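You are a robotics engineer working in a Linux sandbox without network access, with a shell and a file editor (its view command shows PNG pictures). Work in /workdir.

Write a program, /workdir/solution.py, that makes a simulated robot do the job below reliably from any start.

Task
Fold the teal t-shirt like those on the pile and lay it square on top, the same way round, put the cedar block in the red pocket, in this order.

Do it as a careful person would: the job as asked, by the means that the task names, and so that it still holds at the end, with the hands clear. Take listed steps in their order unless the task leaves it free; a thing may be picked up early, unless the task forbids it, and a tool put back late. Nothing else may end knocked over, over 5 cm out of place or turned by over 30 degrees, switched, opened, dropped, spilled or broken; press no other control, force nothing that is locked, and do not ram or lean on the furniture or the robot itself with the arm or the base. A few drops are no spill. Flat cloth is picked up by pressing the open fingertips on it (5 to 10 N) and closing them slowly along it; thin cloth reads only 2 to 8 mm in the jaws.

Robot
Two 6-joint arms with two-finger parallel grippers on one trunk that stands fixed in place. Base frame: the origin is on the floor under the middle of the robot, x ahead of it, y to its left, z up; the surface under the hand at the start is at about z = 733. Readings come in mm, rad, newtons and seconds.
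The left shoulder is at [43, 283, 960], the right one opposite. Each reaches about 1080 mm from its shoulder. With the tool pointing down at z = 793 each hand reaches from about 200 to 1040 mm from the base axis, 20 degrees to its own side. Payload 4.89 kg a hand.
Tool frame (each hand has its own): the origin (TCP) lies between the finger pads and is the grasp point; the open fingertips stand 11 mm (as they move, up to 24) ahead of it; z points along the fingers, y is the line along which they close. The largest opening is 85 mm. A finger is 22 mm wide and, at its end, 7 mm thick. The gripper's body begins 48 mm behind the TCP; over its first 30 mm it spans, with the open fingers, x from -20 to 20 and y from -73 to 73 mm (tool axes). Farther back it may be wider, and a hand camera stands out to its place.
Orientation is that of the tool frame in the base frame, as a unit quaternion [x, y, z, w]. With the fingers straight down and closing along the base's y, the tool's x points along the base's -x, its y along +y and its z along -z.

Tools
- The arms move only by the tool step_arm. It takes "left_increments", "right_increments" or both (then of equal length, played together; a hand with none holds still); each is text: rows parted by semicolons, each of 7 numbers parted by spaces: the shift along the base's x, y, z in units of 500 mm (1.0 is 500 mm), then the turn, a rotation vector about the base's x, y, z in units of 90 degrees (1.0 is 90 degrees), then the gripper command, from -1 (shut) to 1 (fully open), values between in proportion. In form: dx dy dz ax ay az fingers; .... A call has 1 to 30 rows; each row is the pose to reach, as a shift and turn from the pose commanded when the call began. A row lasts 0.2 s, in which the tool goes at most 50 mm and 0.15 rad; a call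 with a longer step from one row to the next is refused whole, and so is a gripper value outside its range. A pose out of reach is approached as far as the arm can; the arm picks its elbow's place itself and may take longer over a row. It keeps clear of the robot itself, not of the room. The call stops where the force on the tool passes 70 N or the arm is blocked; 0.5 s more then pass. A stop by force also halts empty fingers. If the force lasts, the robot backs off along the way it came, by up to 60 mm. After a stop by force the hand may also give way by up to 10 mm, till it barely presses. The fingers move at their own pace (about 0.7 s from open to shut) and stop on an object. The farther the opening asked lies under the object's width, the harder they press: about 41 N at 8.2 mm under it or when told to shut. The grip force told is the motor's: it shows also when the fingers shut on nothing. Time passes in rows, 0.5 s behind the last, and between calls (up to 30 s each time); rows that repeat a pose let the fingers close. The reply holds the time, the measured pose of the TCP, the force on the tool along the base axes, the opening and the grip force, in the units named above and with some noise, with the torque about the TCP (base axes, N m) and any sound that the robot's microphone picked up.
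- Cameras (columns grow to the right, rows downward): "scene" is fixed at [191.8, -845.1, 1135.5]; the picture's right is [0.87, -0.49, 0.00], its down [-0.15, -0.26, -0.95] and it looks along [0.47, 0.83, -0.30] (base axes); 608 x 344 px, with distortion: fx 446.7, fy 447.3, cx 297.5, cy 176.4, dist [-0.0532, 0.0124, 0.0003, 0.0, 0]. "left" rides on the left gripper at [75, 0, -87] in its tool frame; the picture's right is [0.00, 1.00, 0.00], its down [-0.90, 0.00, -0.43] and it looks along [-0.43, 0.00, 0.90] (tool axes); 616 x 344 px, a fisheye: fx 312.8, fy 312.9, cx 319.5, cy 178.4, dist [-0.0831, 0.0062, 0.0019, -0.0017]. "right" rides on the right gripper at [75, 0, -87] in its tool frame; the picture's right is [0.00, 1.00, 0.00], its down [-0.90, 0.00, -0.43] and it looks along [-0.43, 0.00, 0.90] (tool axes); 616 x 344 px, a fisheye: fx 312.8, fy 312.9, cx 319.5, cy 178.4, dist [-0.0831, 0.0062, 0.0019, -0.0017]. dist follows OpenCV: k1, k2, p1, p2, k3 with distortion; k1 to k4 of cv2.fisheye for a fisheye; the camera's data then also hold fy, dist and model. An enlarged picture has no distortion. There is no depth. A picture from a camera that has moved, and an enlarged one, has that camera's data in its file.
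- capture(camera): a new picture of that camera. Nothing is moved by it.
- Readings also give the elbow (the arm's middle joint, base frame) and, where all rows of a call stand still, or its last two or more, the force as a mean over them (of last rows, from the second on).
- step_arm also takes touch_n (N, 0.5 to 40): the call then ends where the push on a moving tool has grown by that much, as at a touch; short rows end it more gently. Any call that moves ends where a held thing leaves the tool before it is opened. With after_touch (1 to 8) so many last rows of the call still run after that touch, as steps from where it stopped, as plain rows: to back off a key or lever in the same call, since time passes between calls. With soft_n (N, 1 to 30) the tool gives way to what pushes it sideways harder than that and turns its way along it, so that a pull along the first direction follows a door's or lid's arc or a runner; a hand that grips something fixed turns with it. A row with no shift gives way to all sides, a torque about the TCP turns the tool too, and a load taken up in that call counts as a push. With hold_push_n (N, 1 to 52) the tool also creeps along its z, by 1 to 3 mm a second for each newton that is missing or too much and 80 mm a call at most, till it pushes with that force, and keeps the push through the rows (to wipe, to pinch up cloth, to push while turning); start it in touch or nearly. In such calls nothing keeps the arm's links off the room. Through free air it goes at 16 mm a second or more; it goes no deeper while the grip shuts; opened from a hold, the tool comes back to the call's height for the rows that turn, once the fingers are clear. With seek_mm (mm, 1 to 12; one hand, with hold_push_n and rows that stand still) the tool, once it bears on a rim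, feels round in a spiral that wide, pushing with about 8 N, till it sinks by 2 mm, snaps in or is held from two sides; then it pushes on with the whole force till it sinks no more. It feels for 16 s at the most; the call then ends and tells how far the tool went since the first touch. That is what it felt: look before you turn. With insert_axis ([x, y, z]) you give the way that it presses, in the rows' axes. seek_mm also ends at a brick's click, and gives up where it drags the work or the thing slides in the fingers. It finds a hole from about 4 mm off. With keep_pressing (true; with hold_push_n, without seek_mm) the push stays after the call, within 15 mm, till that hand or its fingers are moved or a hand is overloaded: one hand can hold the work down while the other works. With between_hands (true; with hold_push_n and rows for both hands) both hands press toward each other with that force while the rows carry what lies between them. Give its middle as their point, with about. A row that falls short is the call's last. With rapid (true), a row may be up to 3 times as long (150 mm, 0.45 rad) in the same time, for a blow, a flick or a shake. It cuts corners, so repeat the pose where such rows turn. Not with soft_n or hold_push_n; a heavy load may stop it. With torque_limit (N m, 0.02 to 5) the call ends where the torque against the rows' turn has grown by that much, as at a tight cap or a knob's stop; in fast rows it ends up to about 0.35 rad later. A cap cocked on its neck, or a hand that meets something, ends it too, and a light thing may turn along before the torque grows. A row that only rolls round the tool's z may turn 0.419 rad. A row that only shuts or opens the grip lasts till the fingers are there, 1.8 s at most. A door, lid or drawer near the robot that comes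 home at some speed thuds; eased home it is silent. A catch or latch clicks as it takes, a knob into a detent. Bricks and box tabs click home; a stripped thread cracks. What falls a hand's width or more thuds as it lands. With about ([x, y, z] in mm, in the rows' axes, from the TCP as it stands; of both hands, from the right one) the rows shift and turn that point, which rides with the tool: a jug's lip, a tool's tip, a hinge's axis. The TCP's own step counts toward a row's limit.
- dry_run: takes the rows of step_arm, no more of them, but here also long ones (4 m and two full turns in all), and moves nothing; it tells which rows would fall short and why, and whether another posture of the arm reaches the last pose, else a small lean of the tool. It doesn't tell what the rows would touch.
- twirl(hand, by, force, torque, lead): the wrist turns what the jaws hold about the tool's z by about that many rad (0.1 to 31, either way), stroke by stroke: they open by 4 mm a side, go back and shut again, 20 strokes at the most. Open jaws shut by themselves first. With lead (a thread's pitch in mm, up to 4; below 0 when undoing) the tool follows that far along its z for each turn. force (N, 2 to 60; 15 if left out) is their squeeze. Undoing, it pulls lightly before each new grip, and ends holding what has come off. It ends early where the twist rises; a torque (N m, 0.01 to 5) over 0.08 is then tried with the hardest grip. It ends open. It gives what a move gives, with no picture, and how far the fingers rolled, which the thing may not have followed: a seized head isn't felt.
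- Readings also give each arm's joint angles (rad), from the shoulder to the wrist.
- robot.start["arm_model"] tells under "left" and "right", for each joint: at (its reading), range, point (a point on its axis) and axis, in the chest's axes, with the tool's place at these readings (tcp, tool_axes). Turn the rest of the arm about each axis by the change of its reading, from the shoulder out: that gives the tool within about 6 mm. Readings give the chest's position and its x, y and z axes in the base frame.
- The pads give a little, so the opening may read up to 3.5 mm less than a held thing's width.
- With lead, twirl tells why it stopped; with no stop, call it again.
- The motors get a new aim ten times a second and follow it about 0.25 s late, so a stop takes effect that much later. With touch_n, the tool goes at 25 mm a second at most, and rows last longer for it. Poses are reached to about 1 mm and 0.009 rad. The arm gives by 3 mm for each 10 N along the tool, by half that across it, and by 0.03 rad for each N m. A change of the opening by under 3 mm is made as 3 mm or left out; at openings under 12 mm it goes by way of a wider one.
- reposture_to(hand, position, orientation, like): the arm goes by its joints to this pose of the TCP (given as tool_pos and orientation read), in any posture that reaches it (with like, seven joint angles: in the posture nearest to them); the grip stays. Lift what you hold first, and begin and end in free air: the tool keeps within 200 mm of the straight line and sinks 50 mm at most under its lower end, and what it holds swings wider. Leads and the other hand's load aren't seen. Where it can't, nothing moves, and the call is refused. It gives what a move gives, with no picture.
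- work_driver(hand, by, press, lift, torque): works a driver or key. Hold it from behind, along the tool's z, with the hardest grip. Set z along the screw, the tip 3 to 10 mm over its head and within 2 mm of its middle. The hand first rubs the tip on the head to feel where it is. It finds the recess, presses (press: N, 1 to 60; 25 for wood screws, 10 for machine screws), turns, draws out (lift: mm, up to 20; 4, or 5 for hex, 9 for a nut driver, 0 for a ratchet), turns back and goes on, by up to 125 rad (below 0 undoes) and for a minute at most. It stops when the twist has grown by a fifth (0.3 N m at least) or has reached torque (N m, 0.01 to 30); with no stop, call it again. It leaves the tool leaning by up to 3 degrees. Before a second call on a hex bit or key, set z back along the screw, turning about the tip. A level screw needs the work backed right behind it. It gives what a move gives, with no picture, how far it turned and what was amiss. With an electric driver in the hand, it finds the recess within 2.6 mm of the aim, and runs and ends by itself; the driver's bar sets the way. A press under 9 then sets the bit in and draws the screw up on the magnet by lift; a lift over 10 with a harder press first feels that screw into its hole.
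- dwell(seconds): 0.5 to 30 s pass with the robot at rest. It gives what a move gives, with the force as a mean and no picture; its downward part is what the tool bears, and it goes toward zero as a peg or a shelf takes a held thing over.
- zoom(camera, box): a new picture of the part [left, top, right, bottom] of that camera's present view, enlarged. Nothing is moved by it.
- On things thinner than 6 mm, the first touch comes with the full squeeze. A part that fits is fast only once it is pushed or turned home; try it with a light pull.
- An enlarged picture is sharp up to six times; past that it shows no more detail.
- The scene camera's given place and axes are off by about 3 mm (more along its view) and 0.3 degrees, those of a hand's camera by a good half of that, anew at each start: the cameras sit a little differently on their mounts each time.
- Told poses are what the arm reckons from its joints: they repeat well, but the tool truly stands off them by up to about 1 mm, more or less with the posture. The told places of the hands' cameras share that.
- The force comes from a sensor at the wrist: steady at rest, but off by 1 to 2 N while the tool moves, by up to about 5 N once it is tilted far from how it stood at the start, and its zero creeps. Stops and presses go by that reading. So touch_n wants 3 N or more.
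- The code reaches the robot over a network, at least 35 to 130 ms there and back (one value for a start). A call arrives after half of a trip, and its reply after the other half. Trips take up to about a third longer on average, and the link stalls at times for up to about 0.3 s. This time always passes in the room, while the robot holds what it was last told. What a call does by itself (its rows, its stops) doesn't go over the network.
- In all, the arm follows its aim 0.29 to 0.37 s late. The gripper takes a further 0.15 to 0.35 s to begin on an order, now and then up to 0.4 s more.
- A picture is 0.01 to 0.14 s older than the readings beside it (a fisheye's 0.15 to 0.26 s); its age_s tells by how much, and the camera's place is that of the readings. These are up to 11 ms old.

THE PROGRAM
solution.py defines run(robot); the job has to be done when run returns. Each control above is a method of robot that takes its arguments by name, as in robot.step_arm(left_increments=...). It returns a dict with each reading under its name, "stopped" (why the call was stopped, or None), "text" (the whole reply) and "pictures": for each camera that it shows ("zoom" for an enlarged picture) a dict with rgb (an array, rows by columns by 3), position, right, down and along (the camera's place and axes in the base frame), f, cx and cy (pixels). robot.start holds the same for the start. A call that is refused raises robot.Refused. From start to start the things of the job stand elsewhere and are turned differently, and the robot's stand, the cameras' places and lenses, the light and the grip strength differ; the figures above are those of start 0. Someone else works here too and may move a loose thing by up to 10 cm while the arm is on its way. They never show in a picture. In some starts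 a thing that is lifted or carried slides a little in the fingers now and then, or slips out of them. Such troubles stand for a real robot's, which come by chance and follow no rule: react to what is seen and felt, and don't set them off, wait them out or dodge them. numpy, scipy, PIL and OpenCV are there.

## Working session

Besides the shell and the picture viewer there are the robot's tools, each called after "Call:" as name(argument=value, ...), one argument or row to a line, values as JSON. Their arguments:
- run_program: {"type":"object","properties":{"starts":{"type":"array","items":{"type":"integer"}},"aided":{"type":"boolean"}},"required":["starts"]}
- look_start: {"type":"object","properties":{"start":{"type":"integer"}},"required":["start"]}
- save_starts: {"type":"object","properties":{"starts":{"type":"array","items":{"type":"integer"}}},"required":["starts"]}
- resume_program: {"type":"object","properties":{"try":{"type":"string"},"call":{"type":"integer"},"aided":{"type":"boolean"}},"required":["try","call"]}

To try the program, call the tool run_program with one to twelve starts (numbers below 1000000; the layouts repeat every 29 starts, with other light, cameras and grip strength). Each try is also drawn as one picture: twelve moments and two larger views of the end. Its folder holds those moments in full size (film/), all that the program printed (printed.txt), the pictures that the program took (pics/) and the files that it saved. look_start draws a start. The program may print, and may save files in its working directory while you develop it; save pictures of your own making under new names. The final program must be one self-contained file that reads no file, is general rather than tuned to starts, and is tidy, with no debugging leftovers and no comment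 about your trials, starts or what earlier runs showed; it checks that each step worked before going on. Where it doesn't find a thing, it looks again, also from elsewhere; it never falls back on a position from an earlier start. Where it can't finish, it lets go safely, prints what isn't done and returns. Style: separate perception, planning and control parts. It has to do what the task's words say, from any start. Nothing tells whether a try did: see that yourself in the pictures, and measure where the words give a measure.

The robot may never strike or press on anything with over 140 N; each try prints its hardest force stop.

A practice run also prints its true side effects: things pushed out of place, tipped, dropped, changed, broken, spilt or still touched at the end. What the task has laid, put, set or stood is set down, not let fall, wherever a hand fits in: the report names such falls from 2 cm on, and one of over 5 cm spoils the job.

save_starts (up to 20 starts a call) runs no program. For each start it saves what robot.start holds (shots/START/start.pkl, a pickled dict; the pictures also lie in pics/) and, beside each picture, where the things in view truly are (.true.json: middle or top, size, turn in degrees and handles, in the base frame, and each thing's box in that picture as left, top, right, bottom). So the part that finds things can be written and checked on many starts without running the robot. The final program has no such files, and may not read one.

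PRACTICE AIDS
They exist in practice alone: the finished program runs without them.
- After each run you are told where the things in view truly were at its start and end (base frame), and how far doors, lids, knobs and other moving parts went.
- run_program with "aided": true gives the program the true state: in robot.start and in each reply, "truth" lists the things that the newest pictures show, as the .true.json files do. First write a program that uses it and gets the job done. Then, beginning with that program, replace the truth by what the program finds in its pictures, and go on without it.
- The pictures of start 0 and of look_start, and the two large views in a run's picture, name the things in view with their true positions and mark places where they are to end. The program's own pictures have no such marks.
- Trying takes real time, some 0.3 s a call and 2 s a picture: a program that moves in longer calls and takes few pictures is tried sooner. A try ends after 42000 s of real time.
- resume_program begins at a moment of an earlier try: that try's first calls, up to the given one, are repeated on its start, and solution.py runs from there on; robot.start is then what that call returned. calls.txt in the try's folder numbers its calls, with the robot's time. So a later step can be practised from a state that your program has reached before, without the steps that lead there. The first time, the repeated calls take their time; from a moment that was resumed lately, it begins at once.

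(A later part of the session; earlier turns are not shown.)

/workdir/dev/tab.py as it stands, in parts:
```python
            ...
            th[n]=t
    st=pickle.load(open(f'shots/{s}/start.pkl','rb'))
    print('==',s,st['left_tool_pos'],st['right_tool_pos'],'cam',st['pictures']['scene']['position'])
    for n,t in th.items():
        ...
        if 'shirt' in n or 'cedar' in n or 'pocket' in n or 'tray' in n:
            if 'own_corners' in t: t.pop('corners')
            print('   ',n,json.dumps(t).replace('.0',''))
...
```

View /workdir/dev/mont0.jpg

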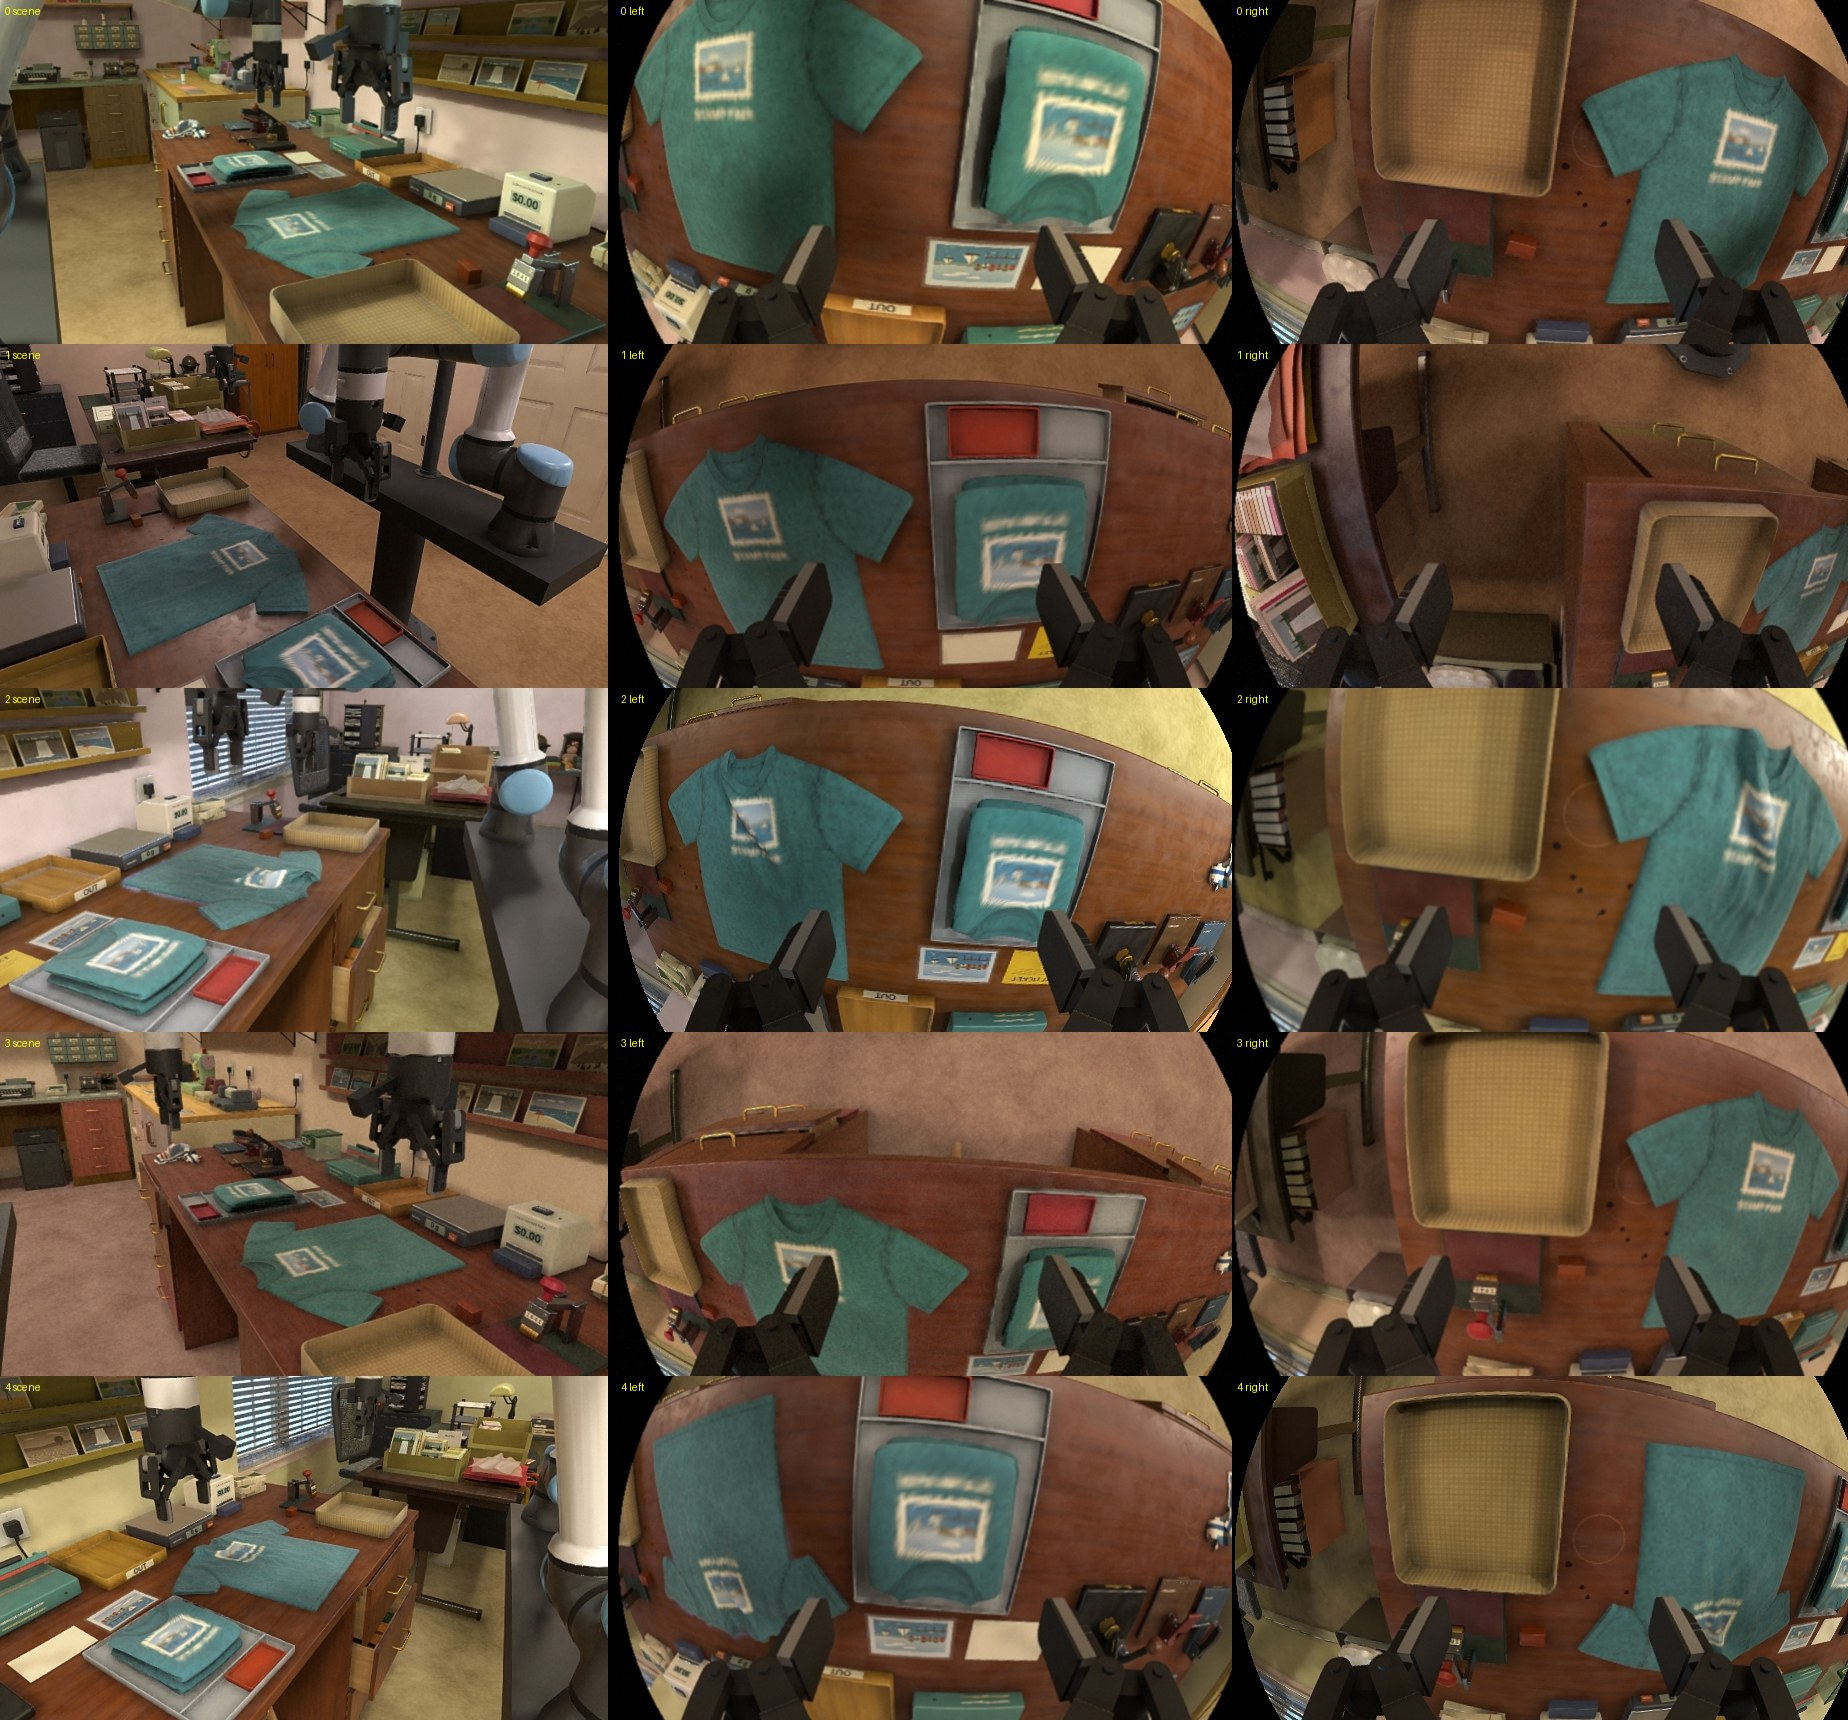

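View /workdir/dev/mont1.jpg

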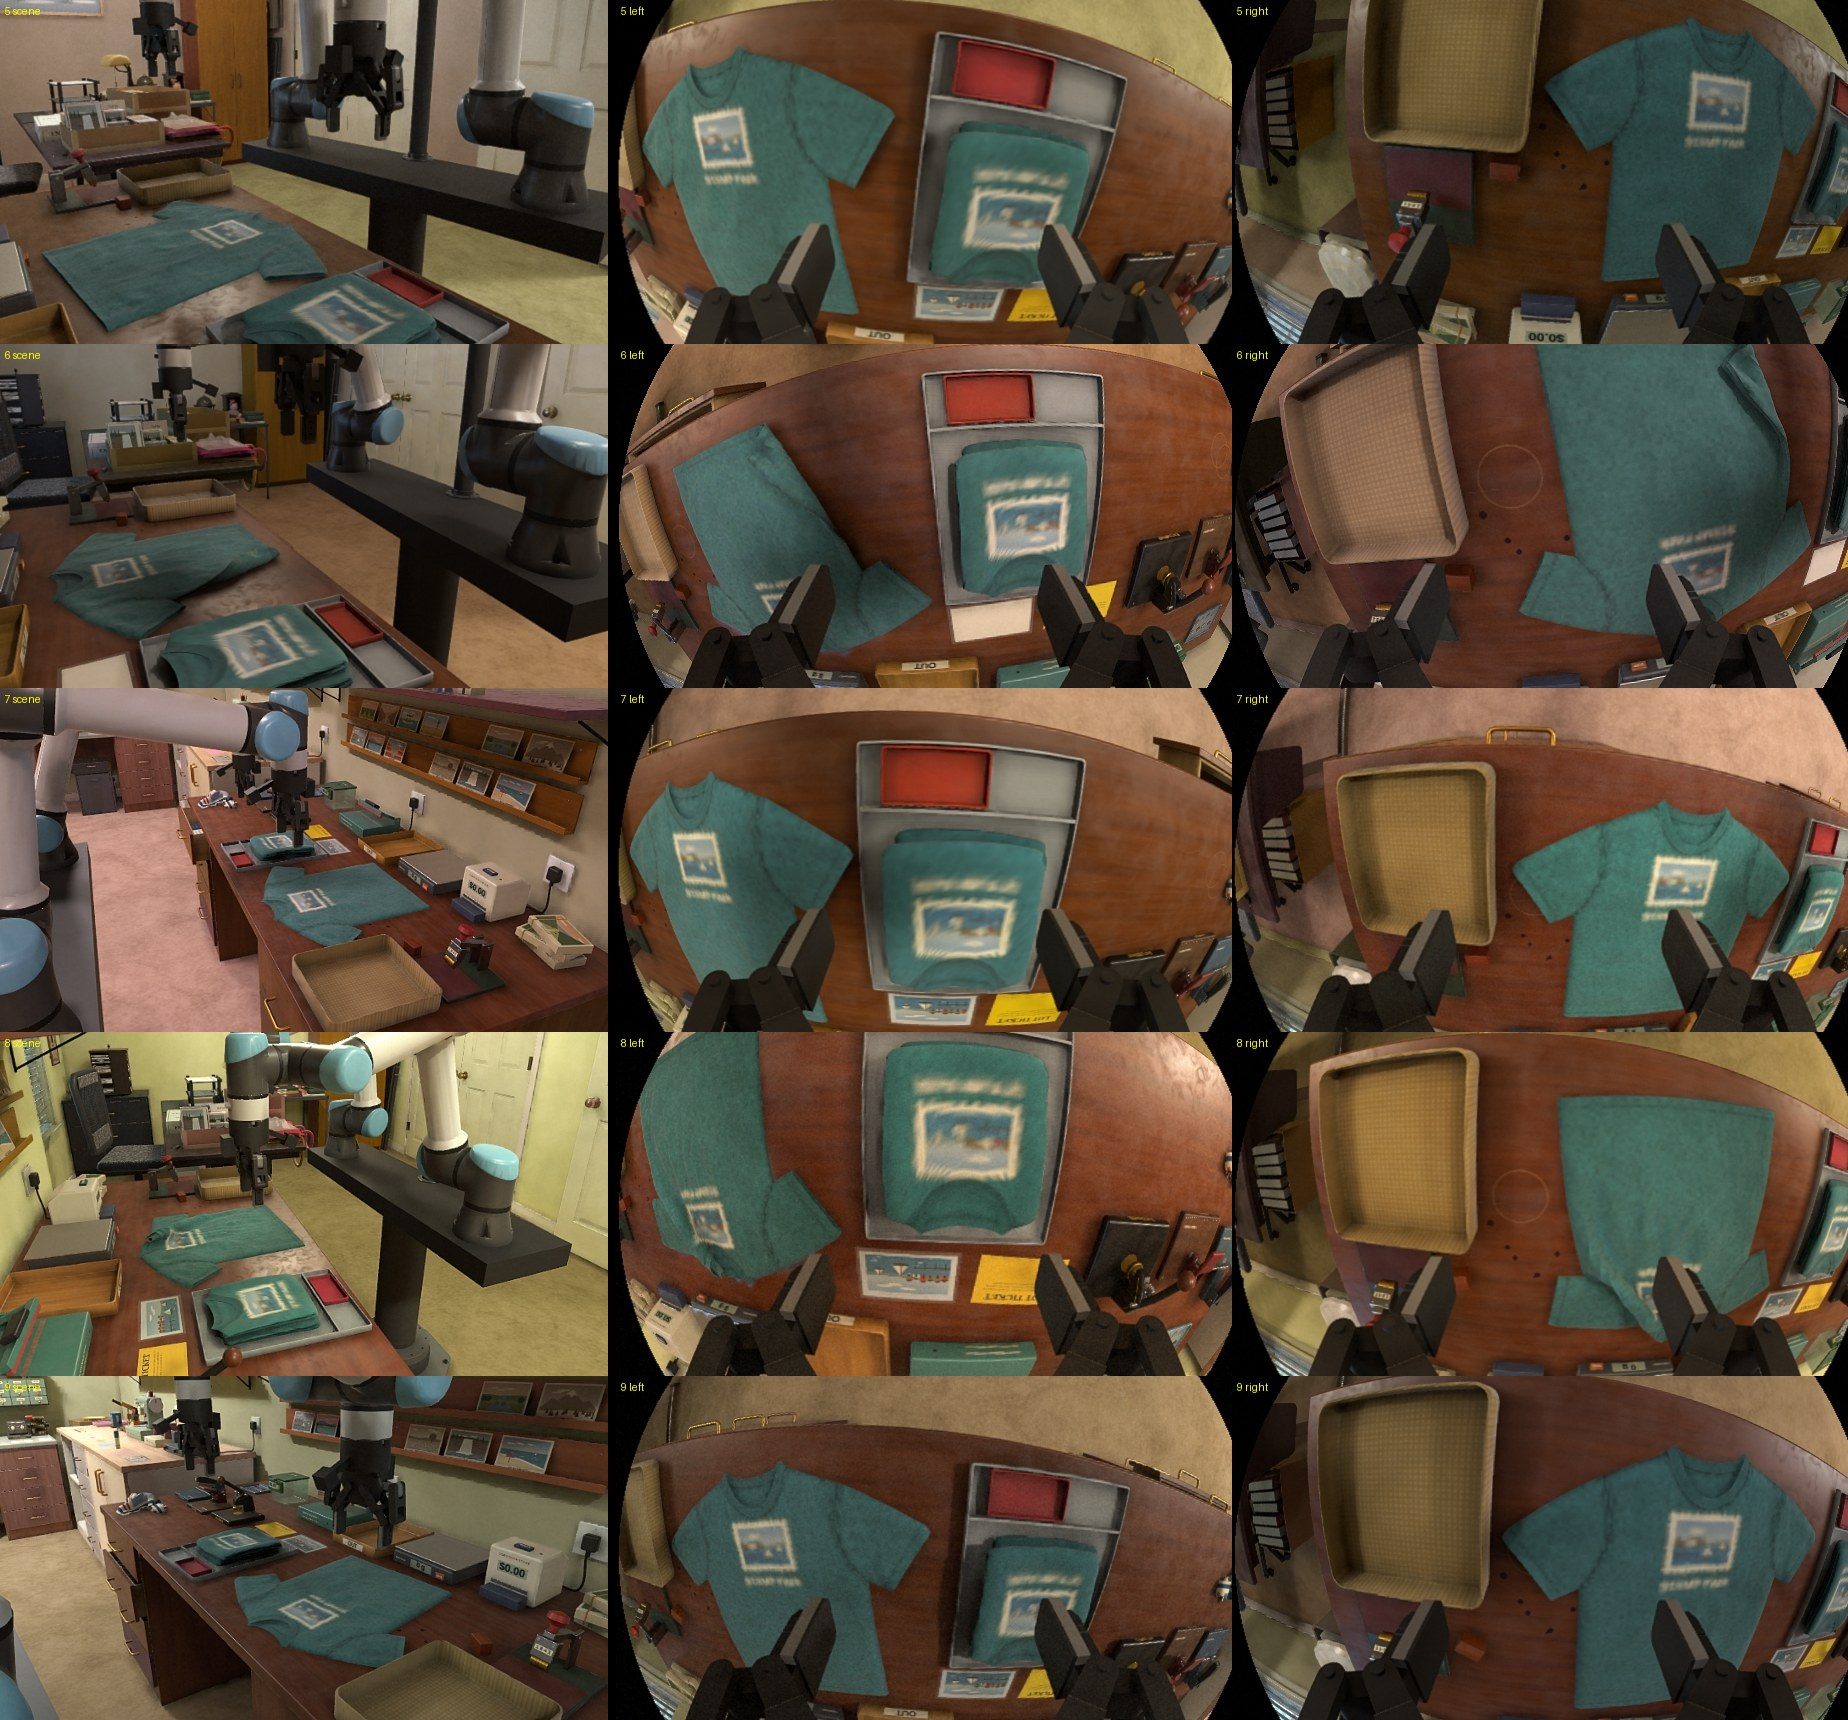

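```bash
cd /workdir; cat > dev/geo.py <<'E'
import numpy as np, cv2, json, pickle
def project(cam,P):
    P=np.asarray(P,float); d=P-np.asarray(cam['position'])
    x=d@np.asarray(cam['right']); y=d@np.asarray(cam['down']); z=d@np.asarray(cam['along'])
    k=cam.get('dist'); fy=cam.get('fy',cam['f'])
    if cam.get('model')=='fisheye':
        r=np.hypot(x,y)+1e-9; t=np.arctan2(r,z); t2=t*t
        td=t*(1+t2*(k[0]+t2*(k[1]+t2*(k[2]+t2*k[3]))))
        u=cam['f']*td*x/r+cam['cx']; v=fy*td*y/r+cam['cy']; ok=t<1.15
    else:
        zz=np.maximum(z,1e-6); a=x/zz;b=y/zz; r2=a*a+b*b; ok=(z>0)&(r2<1.2)
        if k is not None:
            s=1+r2*(k[0]+r2*(k[1]+r2*k[4]))
            a,b=a*s+2*k[2]*a*b+k[3]*(r2+2*a*a), b*s+k[2]*(r2+2*b*b)+2*k[3]*a*b
        u=cam['f']*a+cam['cx']; v=fy*b+cam['cy']
    return u,v,ok
def ortho(cam,z,x0,x1,y0,y1,res=1.0):
    # up = +x, left = +y
    xs=np.arange(x1,x0,-res); ys=np.arange(y1,y0,-res)
    X,Y=np.meshgrid(xs,ys,indexing='ij')
    u,v,ok=project(cam,np.stack([X,Y,np.full_like(X,z)],-1))
    u[~ok]=-10
    return cv2.remap(cam['rgb'],u.astype('f'),v.astype('f'),cv2.INTER_CUBIC)
def truth(s):
    th={}
    for c in ['scene','left','right']:
        for t in json.load(open(f'/workdir/shots/{s}/pics/000_{c}.true.json'))['things']:
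            n=t['name']
            if n.startswith('folded'):
                if n in th and th[n]['centre'][2]>=t['centre'][2]: continue
            th[n]=t
    return th
def loadpic(path):
    c=json.load(open(path[:-4]+'.json')); c['rgb']=cv2.imread(path)[:,:,::-1].copy(); return c
E
cat > dev/m2.py <<'E'
import sys; sys.path.insert(0,'dev')
from geo import *
tiles=[]
for s in range(29):
    st=pickle.load(open(f'shots/{s}/start.pkl','rb')); th=truth(s)
    t=th['teal t-shirt']
    if t['top_z']-t['centre'][2]<8: continue
    c=t['centre']; z=th['cedar block']['foot_top_z'][0]+3
    row=[]
    for cam in ['scene','left','right']:
        im=ortho(st['pictures'][cam],z,c[0]-290,c[0]+290,c[1]-300,c[1]+300,2.0)
        cv2.putText(im,f'{s}',(3,15),0,.5,(255,255,0),1)
        for p in t['own_corners']+[t['neck']]:
            cv2.circle(im,(int((c[1]+300-p[1])/2),int((c[0]+290-p[0])/2)),2,(255,0,255),-1)
        row.append(im)
    tiles.append(np.hstack(row))
print(len(tiles))
if len(tiles)%2: tiles.append(tiles[0]*0)
im=np.vstack([np.hstack(tiles[i:i+2]) for i in range(0,len(tiles),2)])
h=290*4
cv2.imwrite('dev/o1.jpg',im[:h,:,::-1]);cv2.imwrite('dev/o2.jpg',im[h:,:,::-1])
E
python3 dev/m2.py
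```

```text
15
```

View /workdir/dev/o1.jpg

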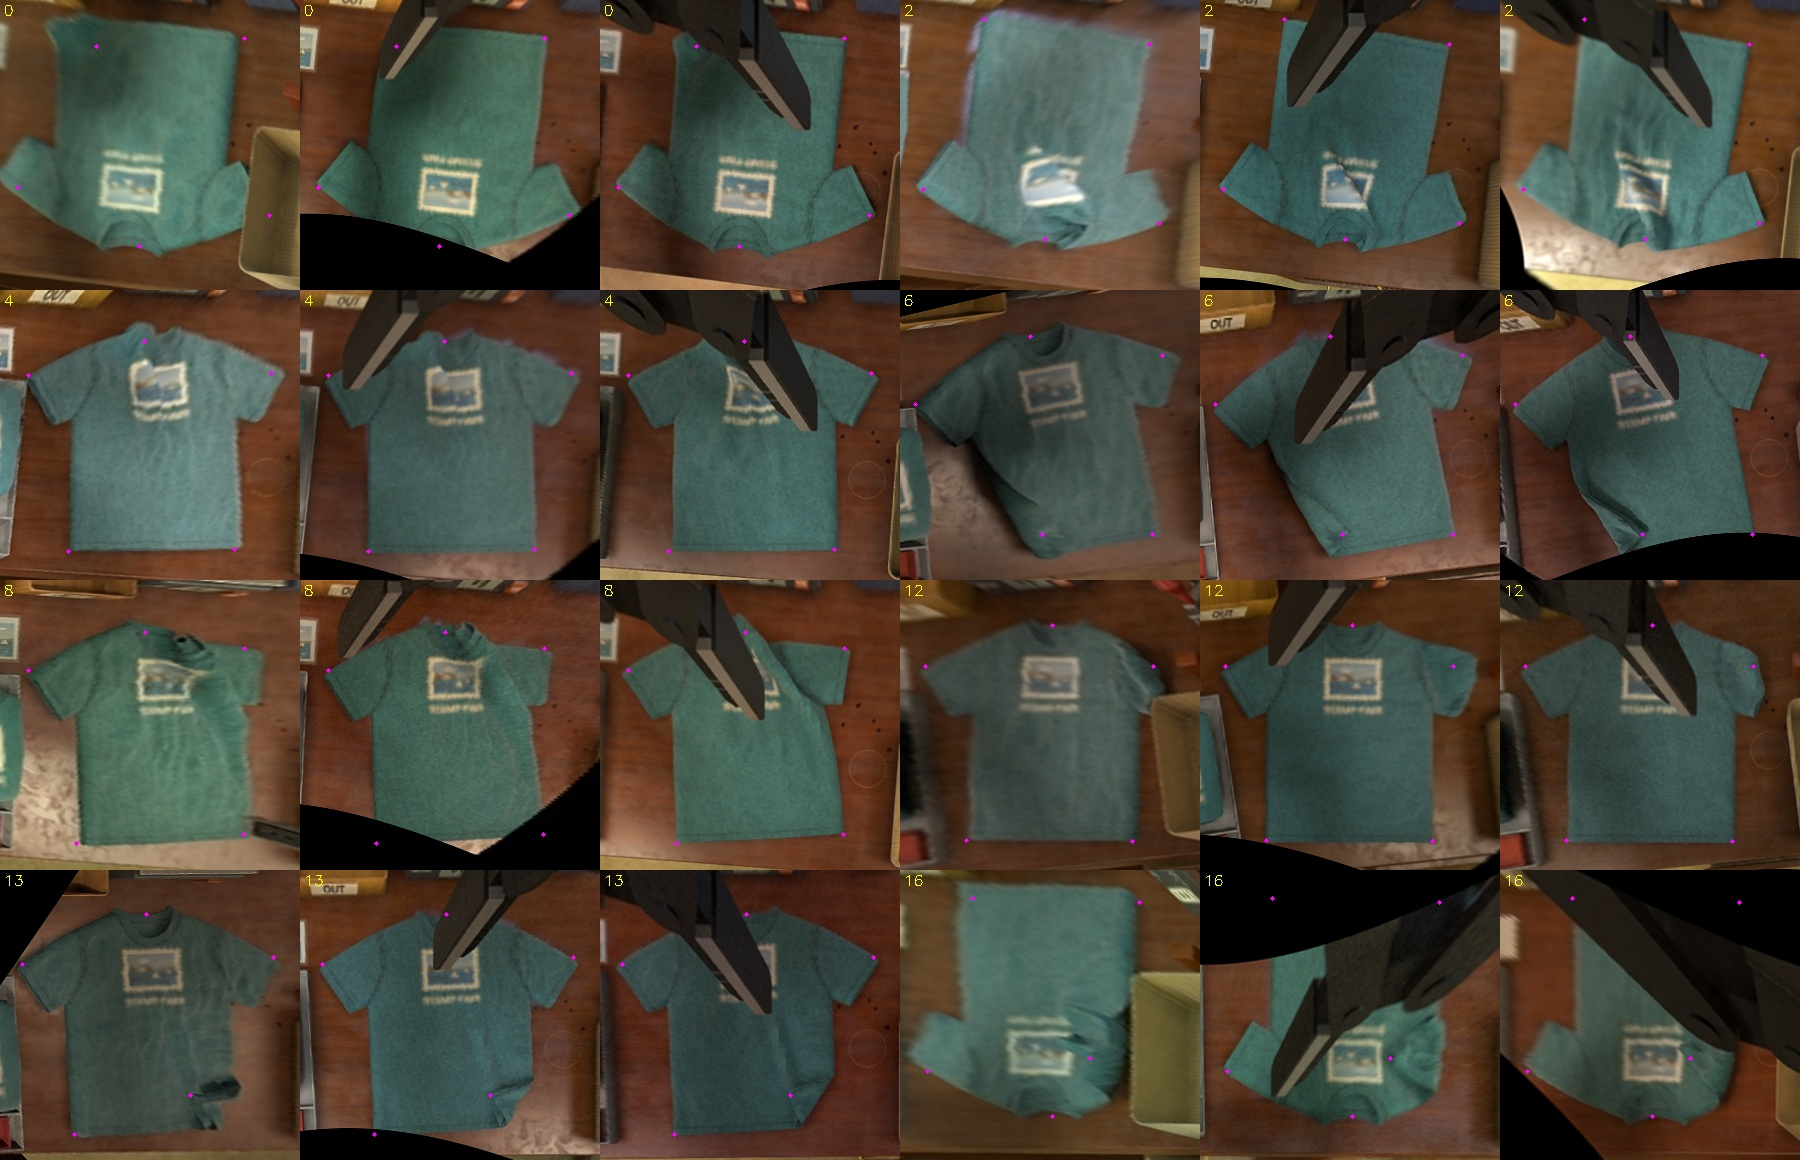

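View /workdir/dev/o2.jpg

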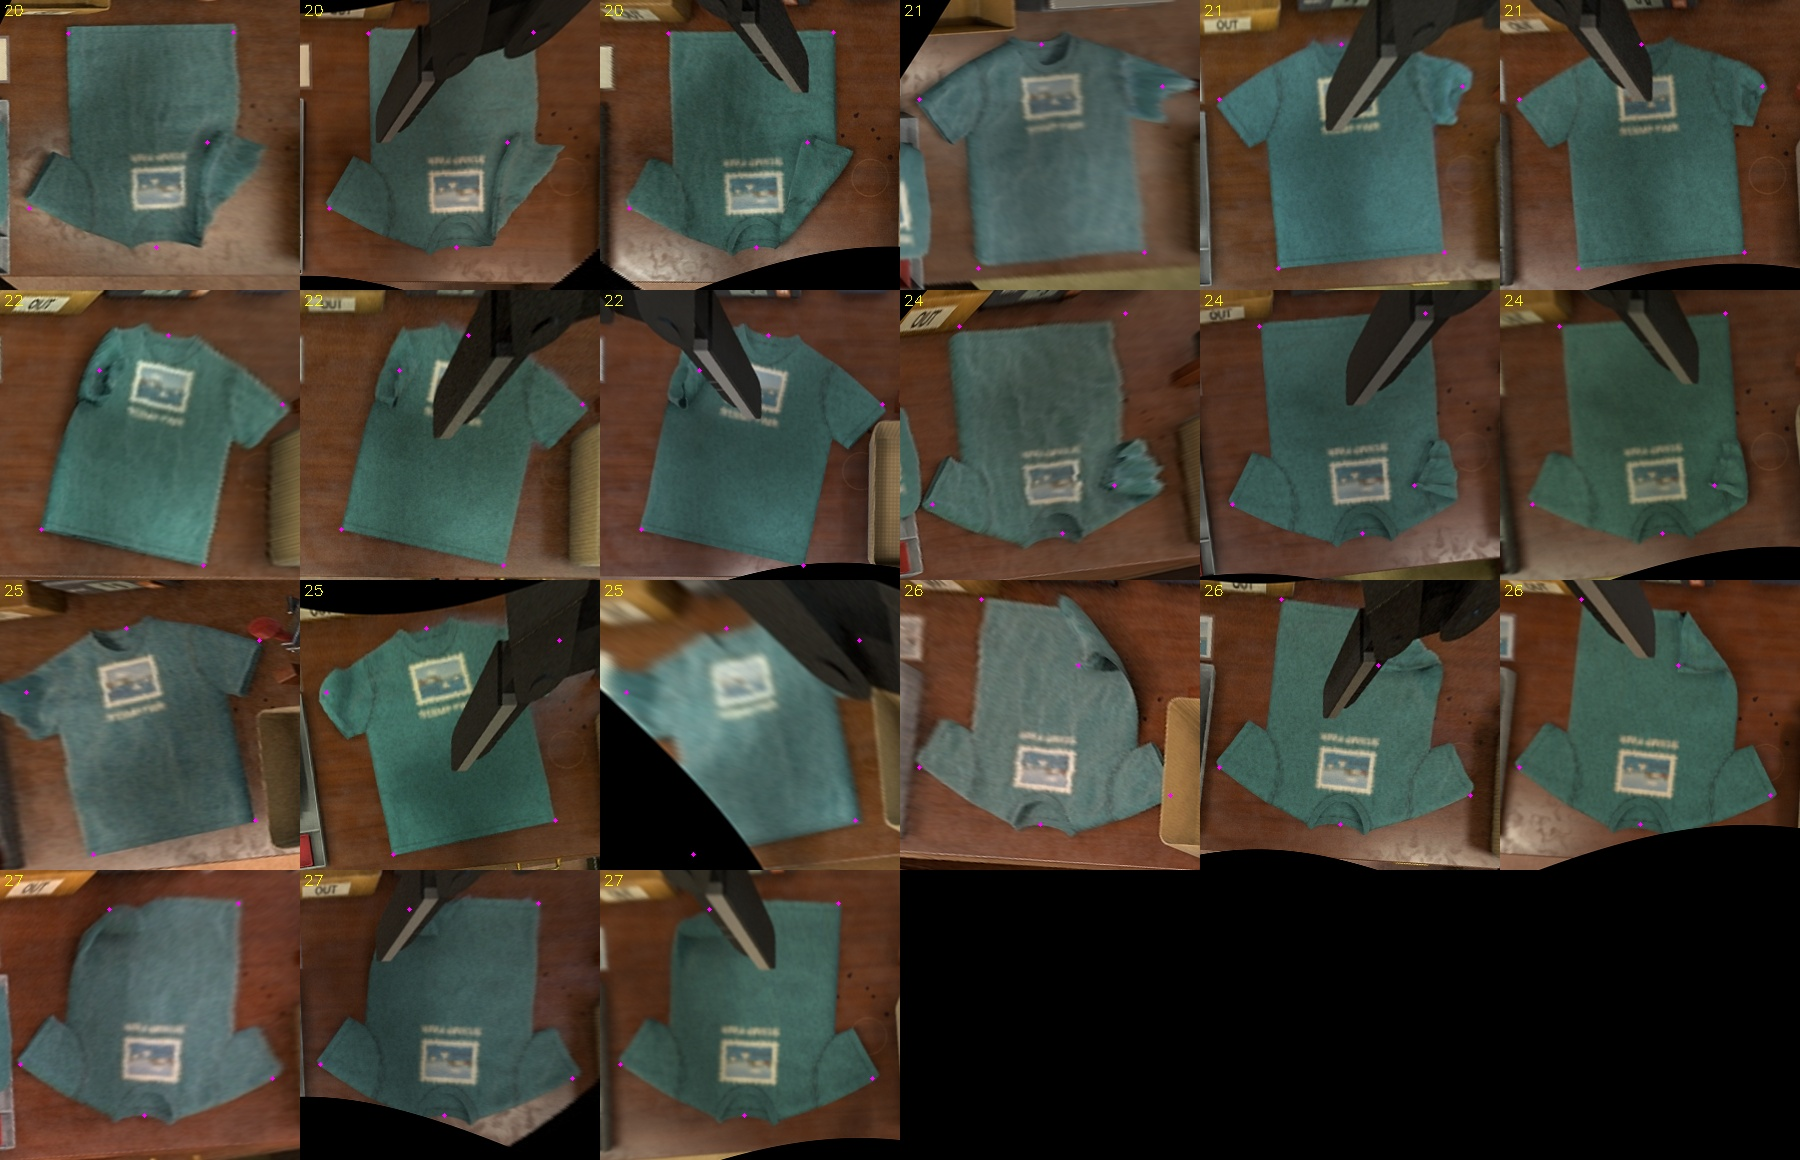

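```bash
cd /workdir; cat > solution.py <<'E'
import os, sys, time
import numpy as np
def run(robot):
    print(os.getcwd(), os.listdir('.'), os.path.exists('/workdir/dev/geo.py'), sys.path)
    print([m for m in dir(robot) if not m.startswith('_')])
    print(robot.start.get('truth'))
    t=time.time()
    r=robot.step_arm(left_increments="0 0 0.05 0 0 0 1;0 0 0.1 0 0 0 1")
    print(time.time()-t, r.keys(), r['text'], list(r['pictures']))
    r=robot.capture(camera='left')
    print(time.time()-t, r.keys(), r['text'], list(r['pictures']))
    r=robot.zoom(camera='left',box=[200,50,500,220])
    print(time.time()-t, r.keys(), r['text'], {k:(v if k!='rgb' else v.shape) for k,v in r['pictures']['zoom'].items()})
    r=robot.dry_run(left_increments="0.9 0 -0.4 0 0 0 1; 1.2 -0.5 -0.4 0 0 0 1")
    print(r)
E
```

```text
(no output)
```

Call:
run_program(
  starts=[14],
  aided=true,
)

```text
start 14: the program ran to its end; ended at 2 s after 4 calls; force stops 0; side effects: none; picture: runs/004_start14/film.png
truly, at the start (base frame, mm): teal t-shirt middle [704.0, 25.0, 734.0], its own corners (two of the hem, then the upper outer ends) [[936.0, -142.0, 733.0], [936.0, 191.0, 734.0], [590.0, 277.0, 735.0], [589.0, -228.0, 735.0]], the middle of its top edge [501.0, 25.0, 733.0], 100% lying open; cedar block middle [762.0, -290.0, 746.0], turned -171.0 degrees; red pocket top [481.0, 413.0, 737.0], turned -89.0 degrees; folded teal t-shirt middle [654.0, 451.0, 765.0]; shallow basket middle [595.0, -384.0, 757.0], turned -88.0 degrees; numbering press knob middle [823.0, -409.0, 807.0], turned to -0.0 degrees (shut 0.0, open 18.0); folded teal t-shirt middle [647.0, 457.0, 745.0]; keeping tray middle [615.0, 455.0, 740.0], turned -89.0 degrees; numbering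 press middle [826.0, -409.0, 775.0], turned -88.0 degrees; sleeved postcard middle [856.0, 392.0, 732.0], turned -87.0 degrees; desk right top drawer middle [623.0, -249.0, 578.0], slid to 0.0 (shut 0.0, open 360.0); postal scale tare key middle [983.0, -43.0, 754.0], slid to -0.0 (shut 0.0, open 3.0); postage printer print key middle [1083.0, -192.0, 862.0], slid to -0.0 (shut 0.0, open 3.0)
truly, at the end (base frame, mm): teal t-shirt middle [704.0, 25.0, 734.0], its own corners (two of the hem, then the upper outer ends) [[936.0, -142.0, 733.0], [936.0, 191.0, 734.0], [590.0, 277.0, 735.0], [589.0, -228.0, 735.0]], the middle of its top edge [501.0, 25.0, 733.0], 100% lying open; cedar block middle [762.0, -290.0, 746.0], turned -171.0 degrees; red pocket top [481.0, 413.0, 737.0], turned -89.0 degrees; shallow basket middle [595.0, -384.0, 757.0], turned -88.0 degrees; numbering press knob middle [823.0, -409.0, 807.0], turned to -0.0 degrees (shut 0.0, open 18.0); folded teal t-shirt middle [654.0, 451.0, 765.0]; numbering press middle [826.0, -409.0, 775.0], turned -88.0 degrees; folded teal t-shirt middle [647.0, 457.0, 745.0]; keeping tray middle [615.0, 455.0, 740.0], turned -89.0 degrees; desk right top drawer middle [623.0, -249.0, 578.0], slid to 0.0 (shut 0.0, open 360.0); postal scale tare key middle [983.0, -43.0, 754.0], slid to -0.0 (shut 0.0, open 3.0); sleeved postcard middle [856.0, 392.0, 732.0], turned -87.0 degrees; postage printer print key middle [1083.0, -192.0, 862.0], slid to -0.0 (shut 0.0, open 3.0)
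truly, parts that move: numbering press knob turns from 0 (shut) to 18 (open) degrees: -0 at the start, -0 to -0 on the way, -0 at the end; desk right top drawer slides from 0 (shut) to 360 (open) mm: 0 at the start, 0 to 0 on the way, 0 at the end; postal scale tare key slides from 0 (shut) to 3 (open) mm: -0 at the start, -0 to -0 on the way, -0 at the end; postage printer print key slides from 0 (shut) to 3 (open) mm: -0 at the start, -0 to -0 on the way, -0 at the end
'row 1, 2 (row 1: joint 3 at its end (1 is at the shoulder); short by 125.0 mm and 0.0 rad; no clear posture reaches the last pose from here)', 'truth': [{'name': 'teal t-shirt', 'centre': [704.0, 25.0, 734.0], 'corners': [[936.0, -142.0, 733.0], [936.0, 191.0, 734.0], [590.0, 277.0, 735.0], [589.0, -228.0, 735.0]], 'top_z': 739.0, 'own_corners': [[936.0, -142.0, 733.0], [936.0, 191.0, 734.0], [590.0, 277.0, 735.0], [589.0, -228.0, 735.0]], 'lies_open': 1.0, 'neck': [501.0, 25.0, 733.0]}, {'name': 'cedar block', 'centre': [762.0, -290.0, 746.0], 'size': [26.0, 40.0, 28.0], 'yaw': -171.0, 'tilt': 0, 'foot_top_z': [732.0, 760.0]}, {'name': 'red pocket', 'top': [481.0, 413.0, 737.0], 'size': [104.0, 56.0], 'yaw': -89.0}, {'name': 'shallow basket', 'centre': [595.0, -384.0, 757.0], 'size': [234.0, 260.0, 50.0], 'yaw': -88.0, 'tilt': 0, 'foot_top_z': [732.0, 782.0]}, {'name': 'numbering press knob', 'centre': [823.0, -409.0, 807.0], 'handles': [[835.0, -409.0, 867.0]], 'moves': 'turns', 'axis': [0.03, -1.0, 0.0], 'pivot': [889.0, -407.0, 807.0], 'now': -0.0, 'shut_open': [0.0, 18.0]}, {'name': 'folded teal t-shirt', 'centre': [654.0, 451.0, 765.0], 'corners': [[543.0, 375.0, 767.0], [746.0, 361.0, 770.0], [739.0, 547.0, 772.0], [537.0, 515.0, 767.0]], 'top_z': 776.0}, {'name': 'numbering press', 'centre': [826.0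, -409.0, 775.0], 'size': [152.0, 165.0, 86.0], 'yaw': -88.0, 'tilt': 0, 'foot_top_z': [732.0, 818.0]}, {'name': 'folded teal t-shirt', 'centre': [647.0, 457.0, 745.0], 'corners': [[734.0, 363.0, 752.0], [736.0, 548.0, 753.0], [535.0, 525.0, 748.0], [534.0, 386.0, 747.0]], 'top_z': 755.0}, {'name': 'keeping tray', 'centre': [615.0, 455.0, 740.0], 'size': [240.0, 340.0, 16.0], 'yaw': -89.0, 'tilt': 0, 'foot_top_z': [732.0, 748.0]}, {'name': 'desk right top drawer', 'centre': [623.0, -249.0, 578.0], 'handles': [[417.0, -255.0, 597.0]], 'moves': 'slides', 'axis': [-1.0, -0.03, 0.0], 'now': 0.0, 'shut_open': [0.0, 360.0]}, {'name': 'postal scale tare key', 'centre': [983.0, -43.0, 754.0], 'handles': [[981.0, -43.0, 754.0]], 'moves': 'slides', 'axis': [1.0, 0.03, 0.0], 'now': -0.0, 'shut_open': [0.0, 3.0]}, {'name': 'sleeved postcard', 'centre': [856.0, 392.0, 732.0], 'size': [150.0, 95.0, 2.0], 'yaw': -87.0, 'tilt': 0, 'foot_top_z': [732.0, 733.0]}, {'name': 'postage printer print key', 'centre': [1083.0, -192.0, 862.0], 'handles': [[1083.0, -192.0, 864.0]], 'moves': 'slides', 'axis': [0.0, 0.0, -1.0], 'now': -0.0, 'shut_open': [0.0, 3.0]}], 'pictures': {}}
```

```bash
cd /workdir; ls -R runs/004_start14 | head -40; cut -c1-900 runs/004_start14/printed.txt; cat runs/004_start14/calls.txt
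```

```text
runs/004_start14:
calls.txt
film
film.png
pics
printed.txt
solution.py

runs/004_start14/film:
00_0s.png
01_0s.png
02_0s.png
03_0s.png
04_0s.png
05_0s.png
06_2s.png
07_2s.png
08_2s.png
09_2s.png
10_2s.png
11_2s.png

runs/004_start14/pics:
000_left.json
000_left.png
000_right.json
000_right.png
000_scene.json
000_scene.png
002_left.json
002_left.png
003_zoom.json
003_zoom.png
['Refused', 'start']
[{'name': 'teal t-shirt', 'centre': [704.0, 25.0, 734.0], 'corners': [[936.0, -142.0, 733.0], [936.0, 191.0, 734.0], [590.0, 277.0, 735.0], [589.0, -228.0, 735.0]], 'top_z': 739.0, 'own_corners': [[936.0, -142.0, 733.0], [936.0, 191.0, 734.0], [590.0, 277.0, 735.0], [589.0, -228.0, 735.0]], 'lies_open': 1.0, 'neck': [501.0, 25.0, 733.0]}, {'name': 'cedar block', 'centre': [762.0, -290.0, 746.0], 'size': [26.0, 40.0, 28.0], 'yaw': -171.0, 'tilt': 0, 'foot_top_z': [732.0, 760.0]}, {'name': 'red pocket', 'top': [481.0, 413.0, 737.0], 'size': [104.0, 56.0], 'yaw': -89.0}, {'name': 'folded teal t-shirt', 'centre': [654.0, 451.0, 765.0], 'corners': [[543.0, 375.0, 767.0], [746.0, 361.0, 770.0], [739.0, 547.0, 772.0], [537.0, 515.0, 767.0]], 'top_z': 776.0}, {'name': 'shallow basket', 'centre': [595.0, -384.0, 757.0], 'size': [234.0, 260.0, 50.0], 'yaw': -88.0, 'tilt': 0, 'foot_top_z': [732.0, 
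0.7333192825317383 dict_keys(['stopped', 'text', 't', 'left_tool_pos', 'left_orientation', 'left_ft_force', 'left_moment', 'left_finger_gap', 'left_grasp_force', 'left_joint angles', 'left_elbow', 'right_tool_pos', 'right_orientation', 'right_ft_force', 'right_moment', 'right_finger_gap', 'right_grasp_force', 'right_joint angles', 'right_elbow', "left joints allow a turn about the tool's z of", 'chest position', 'chest axes', 'truth', 'pictures']) t: 1.1
left_tool_pos: [618.4, 276.0, 1063.2]
left_orientation: [0.0, 1.0, 0.0, 0.001]
left_ft_force: [0.0, 0.3, -0.8]
left_moment: [-0.05, 0.01, -0.03]
left_finger_gap: 85.0
left_grasp_force: 0.0
left_joint angles: [0.017, 0.178, 0.0, 1.58, 1.759, 1.571, 0.017]
left_elbow: [135.0, 412.1, 1378.0]
right_tool_pos: [663.1, -194.2, 976.8]
right_orientation: [0.0, 1.0, 0.0, 0.0]
right_ft_force: [0.4, -0.1, 0.3]
right_moment: [0.01, 0.06, 0.01]
right_finger_gap: 85.0
right_grasp_force: 0.1
right_joint angles: [0.148, 0.389, 0.0, 1.531, 1.92, 1.571, 0.15]
right_elbow: [219.1, -389.0, 1352.8]
left joints allow a turn about the tool's z of: [2.967, -2.967]
chest position: [0.0, 0.1, 960.0]
chest axes: [[1.0, 0.0, 0.0], [0.0, 1.0, 0.0], [0.0, 0.0, 1.0]] []
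1.4995524883270264 dict_keys(['stopped', 'text', 'taken', 'truth', 'pictures']) taken ['left']
2.1918447017669678 dict_keys(['stopped', 'text', '1.66 times; it has an f, cx and cy of its own', 'truth', 'pictures']) 1.66 times; it has an f, cx and cy of its own {'position': array([ 543.4,  276.3, 1149.5]), 'right': array([-6.e-04,  1.e+00,  8.e-04]), 'down': array([9.022e-01, 3.000e-04, 4.312e-01]), 'along': array([ 0.4312,  0.001 , -0.9022]), 'f': 518.8, 'cx': 229.5, 'cy': 404.3, 'age_s': 0.17, 'rgb': (616, 616, 3)}
{'stopped': None, 'text': 'left hand would fall short: row 1, 2 (row 1: joint 3 at its end (1 is at the shoulder); short by 125.0 mm and 0.0 rad; no clear posture reaches the last pose from here)', 'left hand would fall short': 'row 1, 2 (row 1: joint 3 at its end (1 is at the shoulder); short by 125.0 mm and 0.0 rad; no clear posture reaches the last pose from here)', 'truth': [{'name': 'teal t-shirt', 'centre': [704.0, 25.0, 734.0], 'corners': [[936.0, -142.0, 733.0], [936.0, 191.0, 734.0], [590.0, 277.0, 735.0], [589.0, -228.0, 735.0]], 'top_z': 739.0, 'own_corners': [[936.0, -142.0, 733.0], [936.0, 191.0, 734.0], [590.0, 277.0, 735.0], [589.0, -228.0, 735.0]], 'lies_open': 1.0, 'neck': [501.0, 25.0, 733.0]}, {'name': 'cedar block', 'centre': [762.0, -290.0, 746.0], 'size': [26.0, 40.0, 28.0], 'yaw': -171.0, 'tilt': 0, 'foot_top_z': [732.0, 760.0]}, {'name': 'red pocket', 'top': [481.
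1 1.1 s step_arm
2 1.2 s capture
3 1.4 s zoom
4 1.5 s dry_run
```

View /workdir/runs/004_start14/film.png

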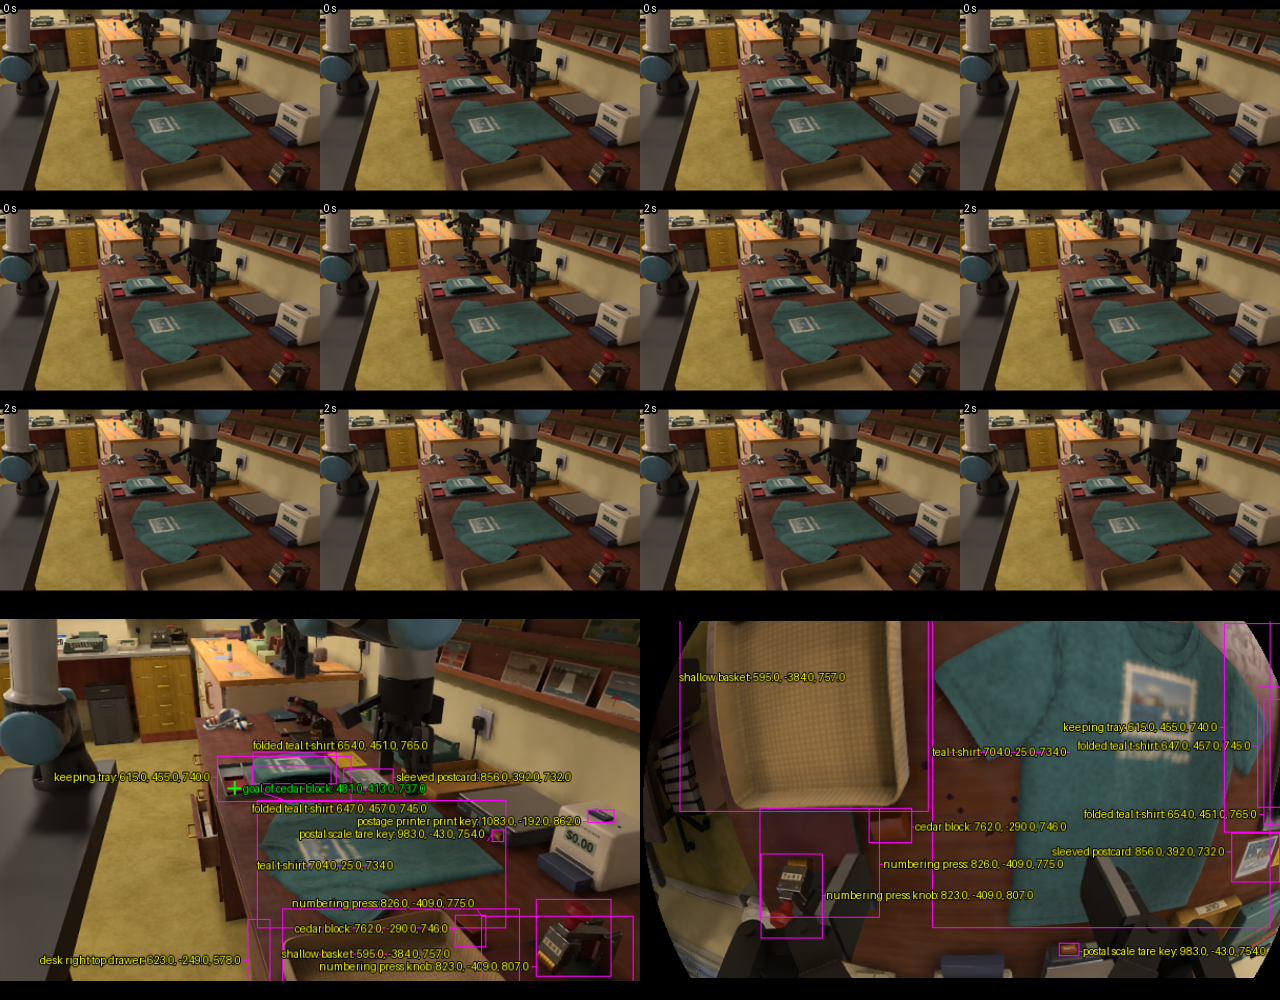

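```bash
cd /workdir; python3 -c "
import pickle,cv2,numpy as np
ims=[]
for s in [10,11,12,13,15,17,18,19,22,23,25,28]:
    a=pickle.load(open(f'shots/{s}/start.pkl','rb'))['pictures']['scene']['rgb'].copy()
    a=cv2.resize(a,(456,258),interpolation=cv2.INTER_AREA); cv2.putText(a,str(s),(3,15),0,.6,(255,255,0),2); ims.append(a)
cv2.imwrite('dev/v.jpg',np.vstack([np.hstack(ims[i:i+3]) for i in range(0,12,3)])[:,:,::-1])
"
```

```text
(no output)
```

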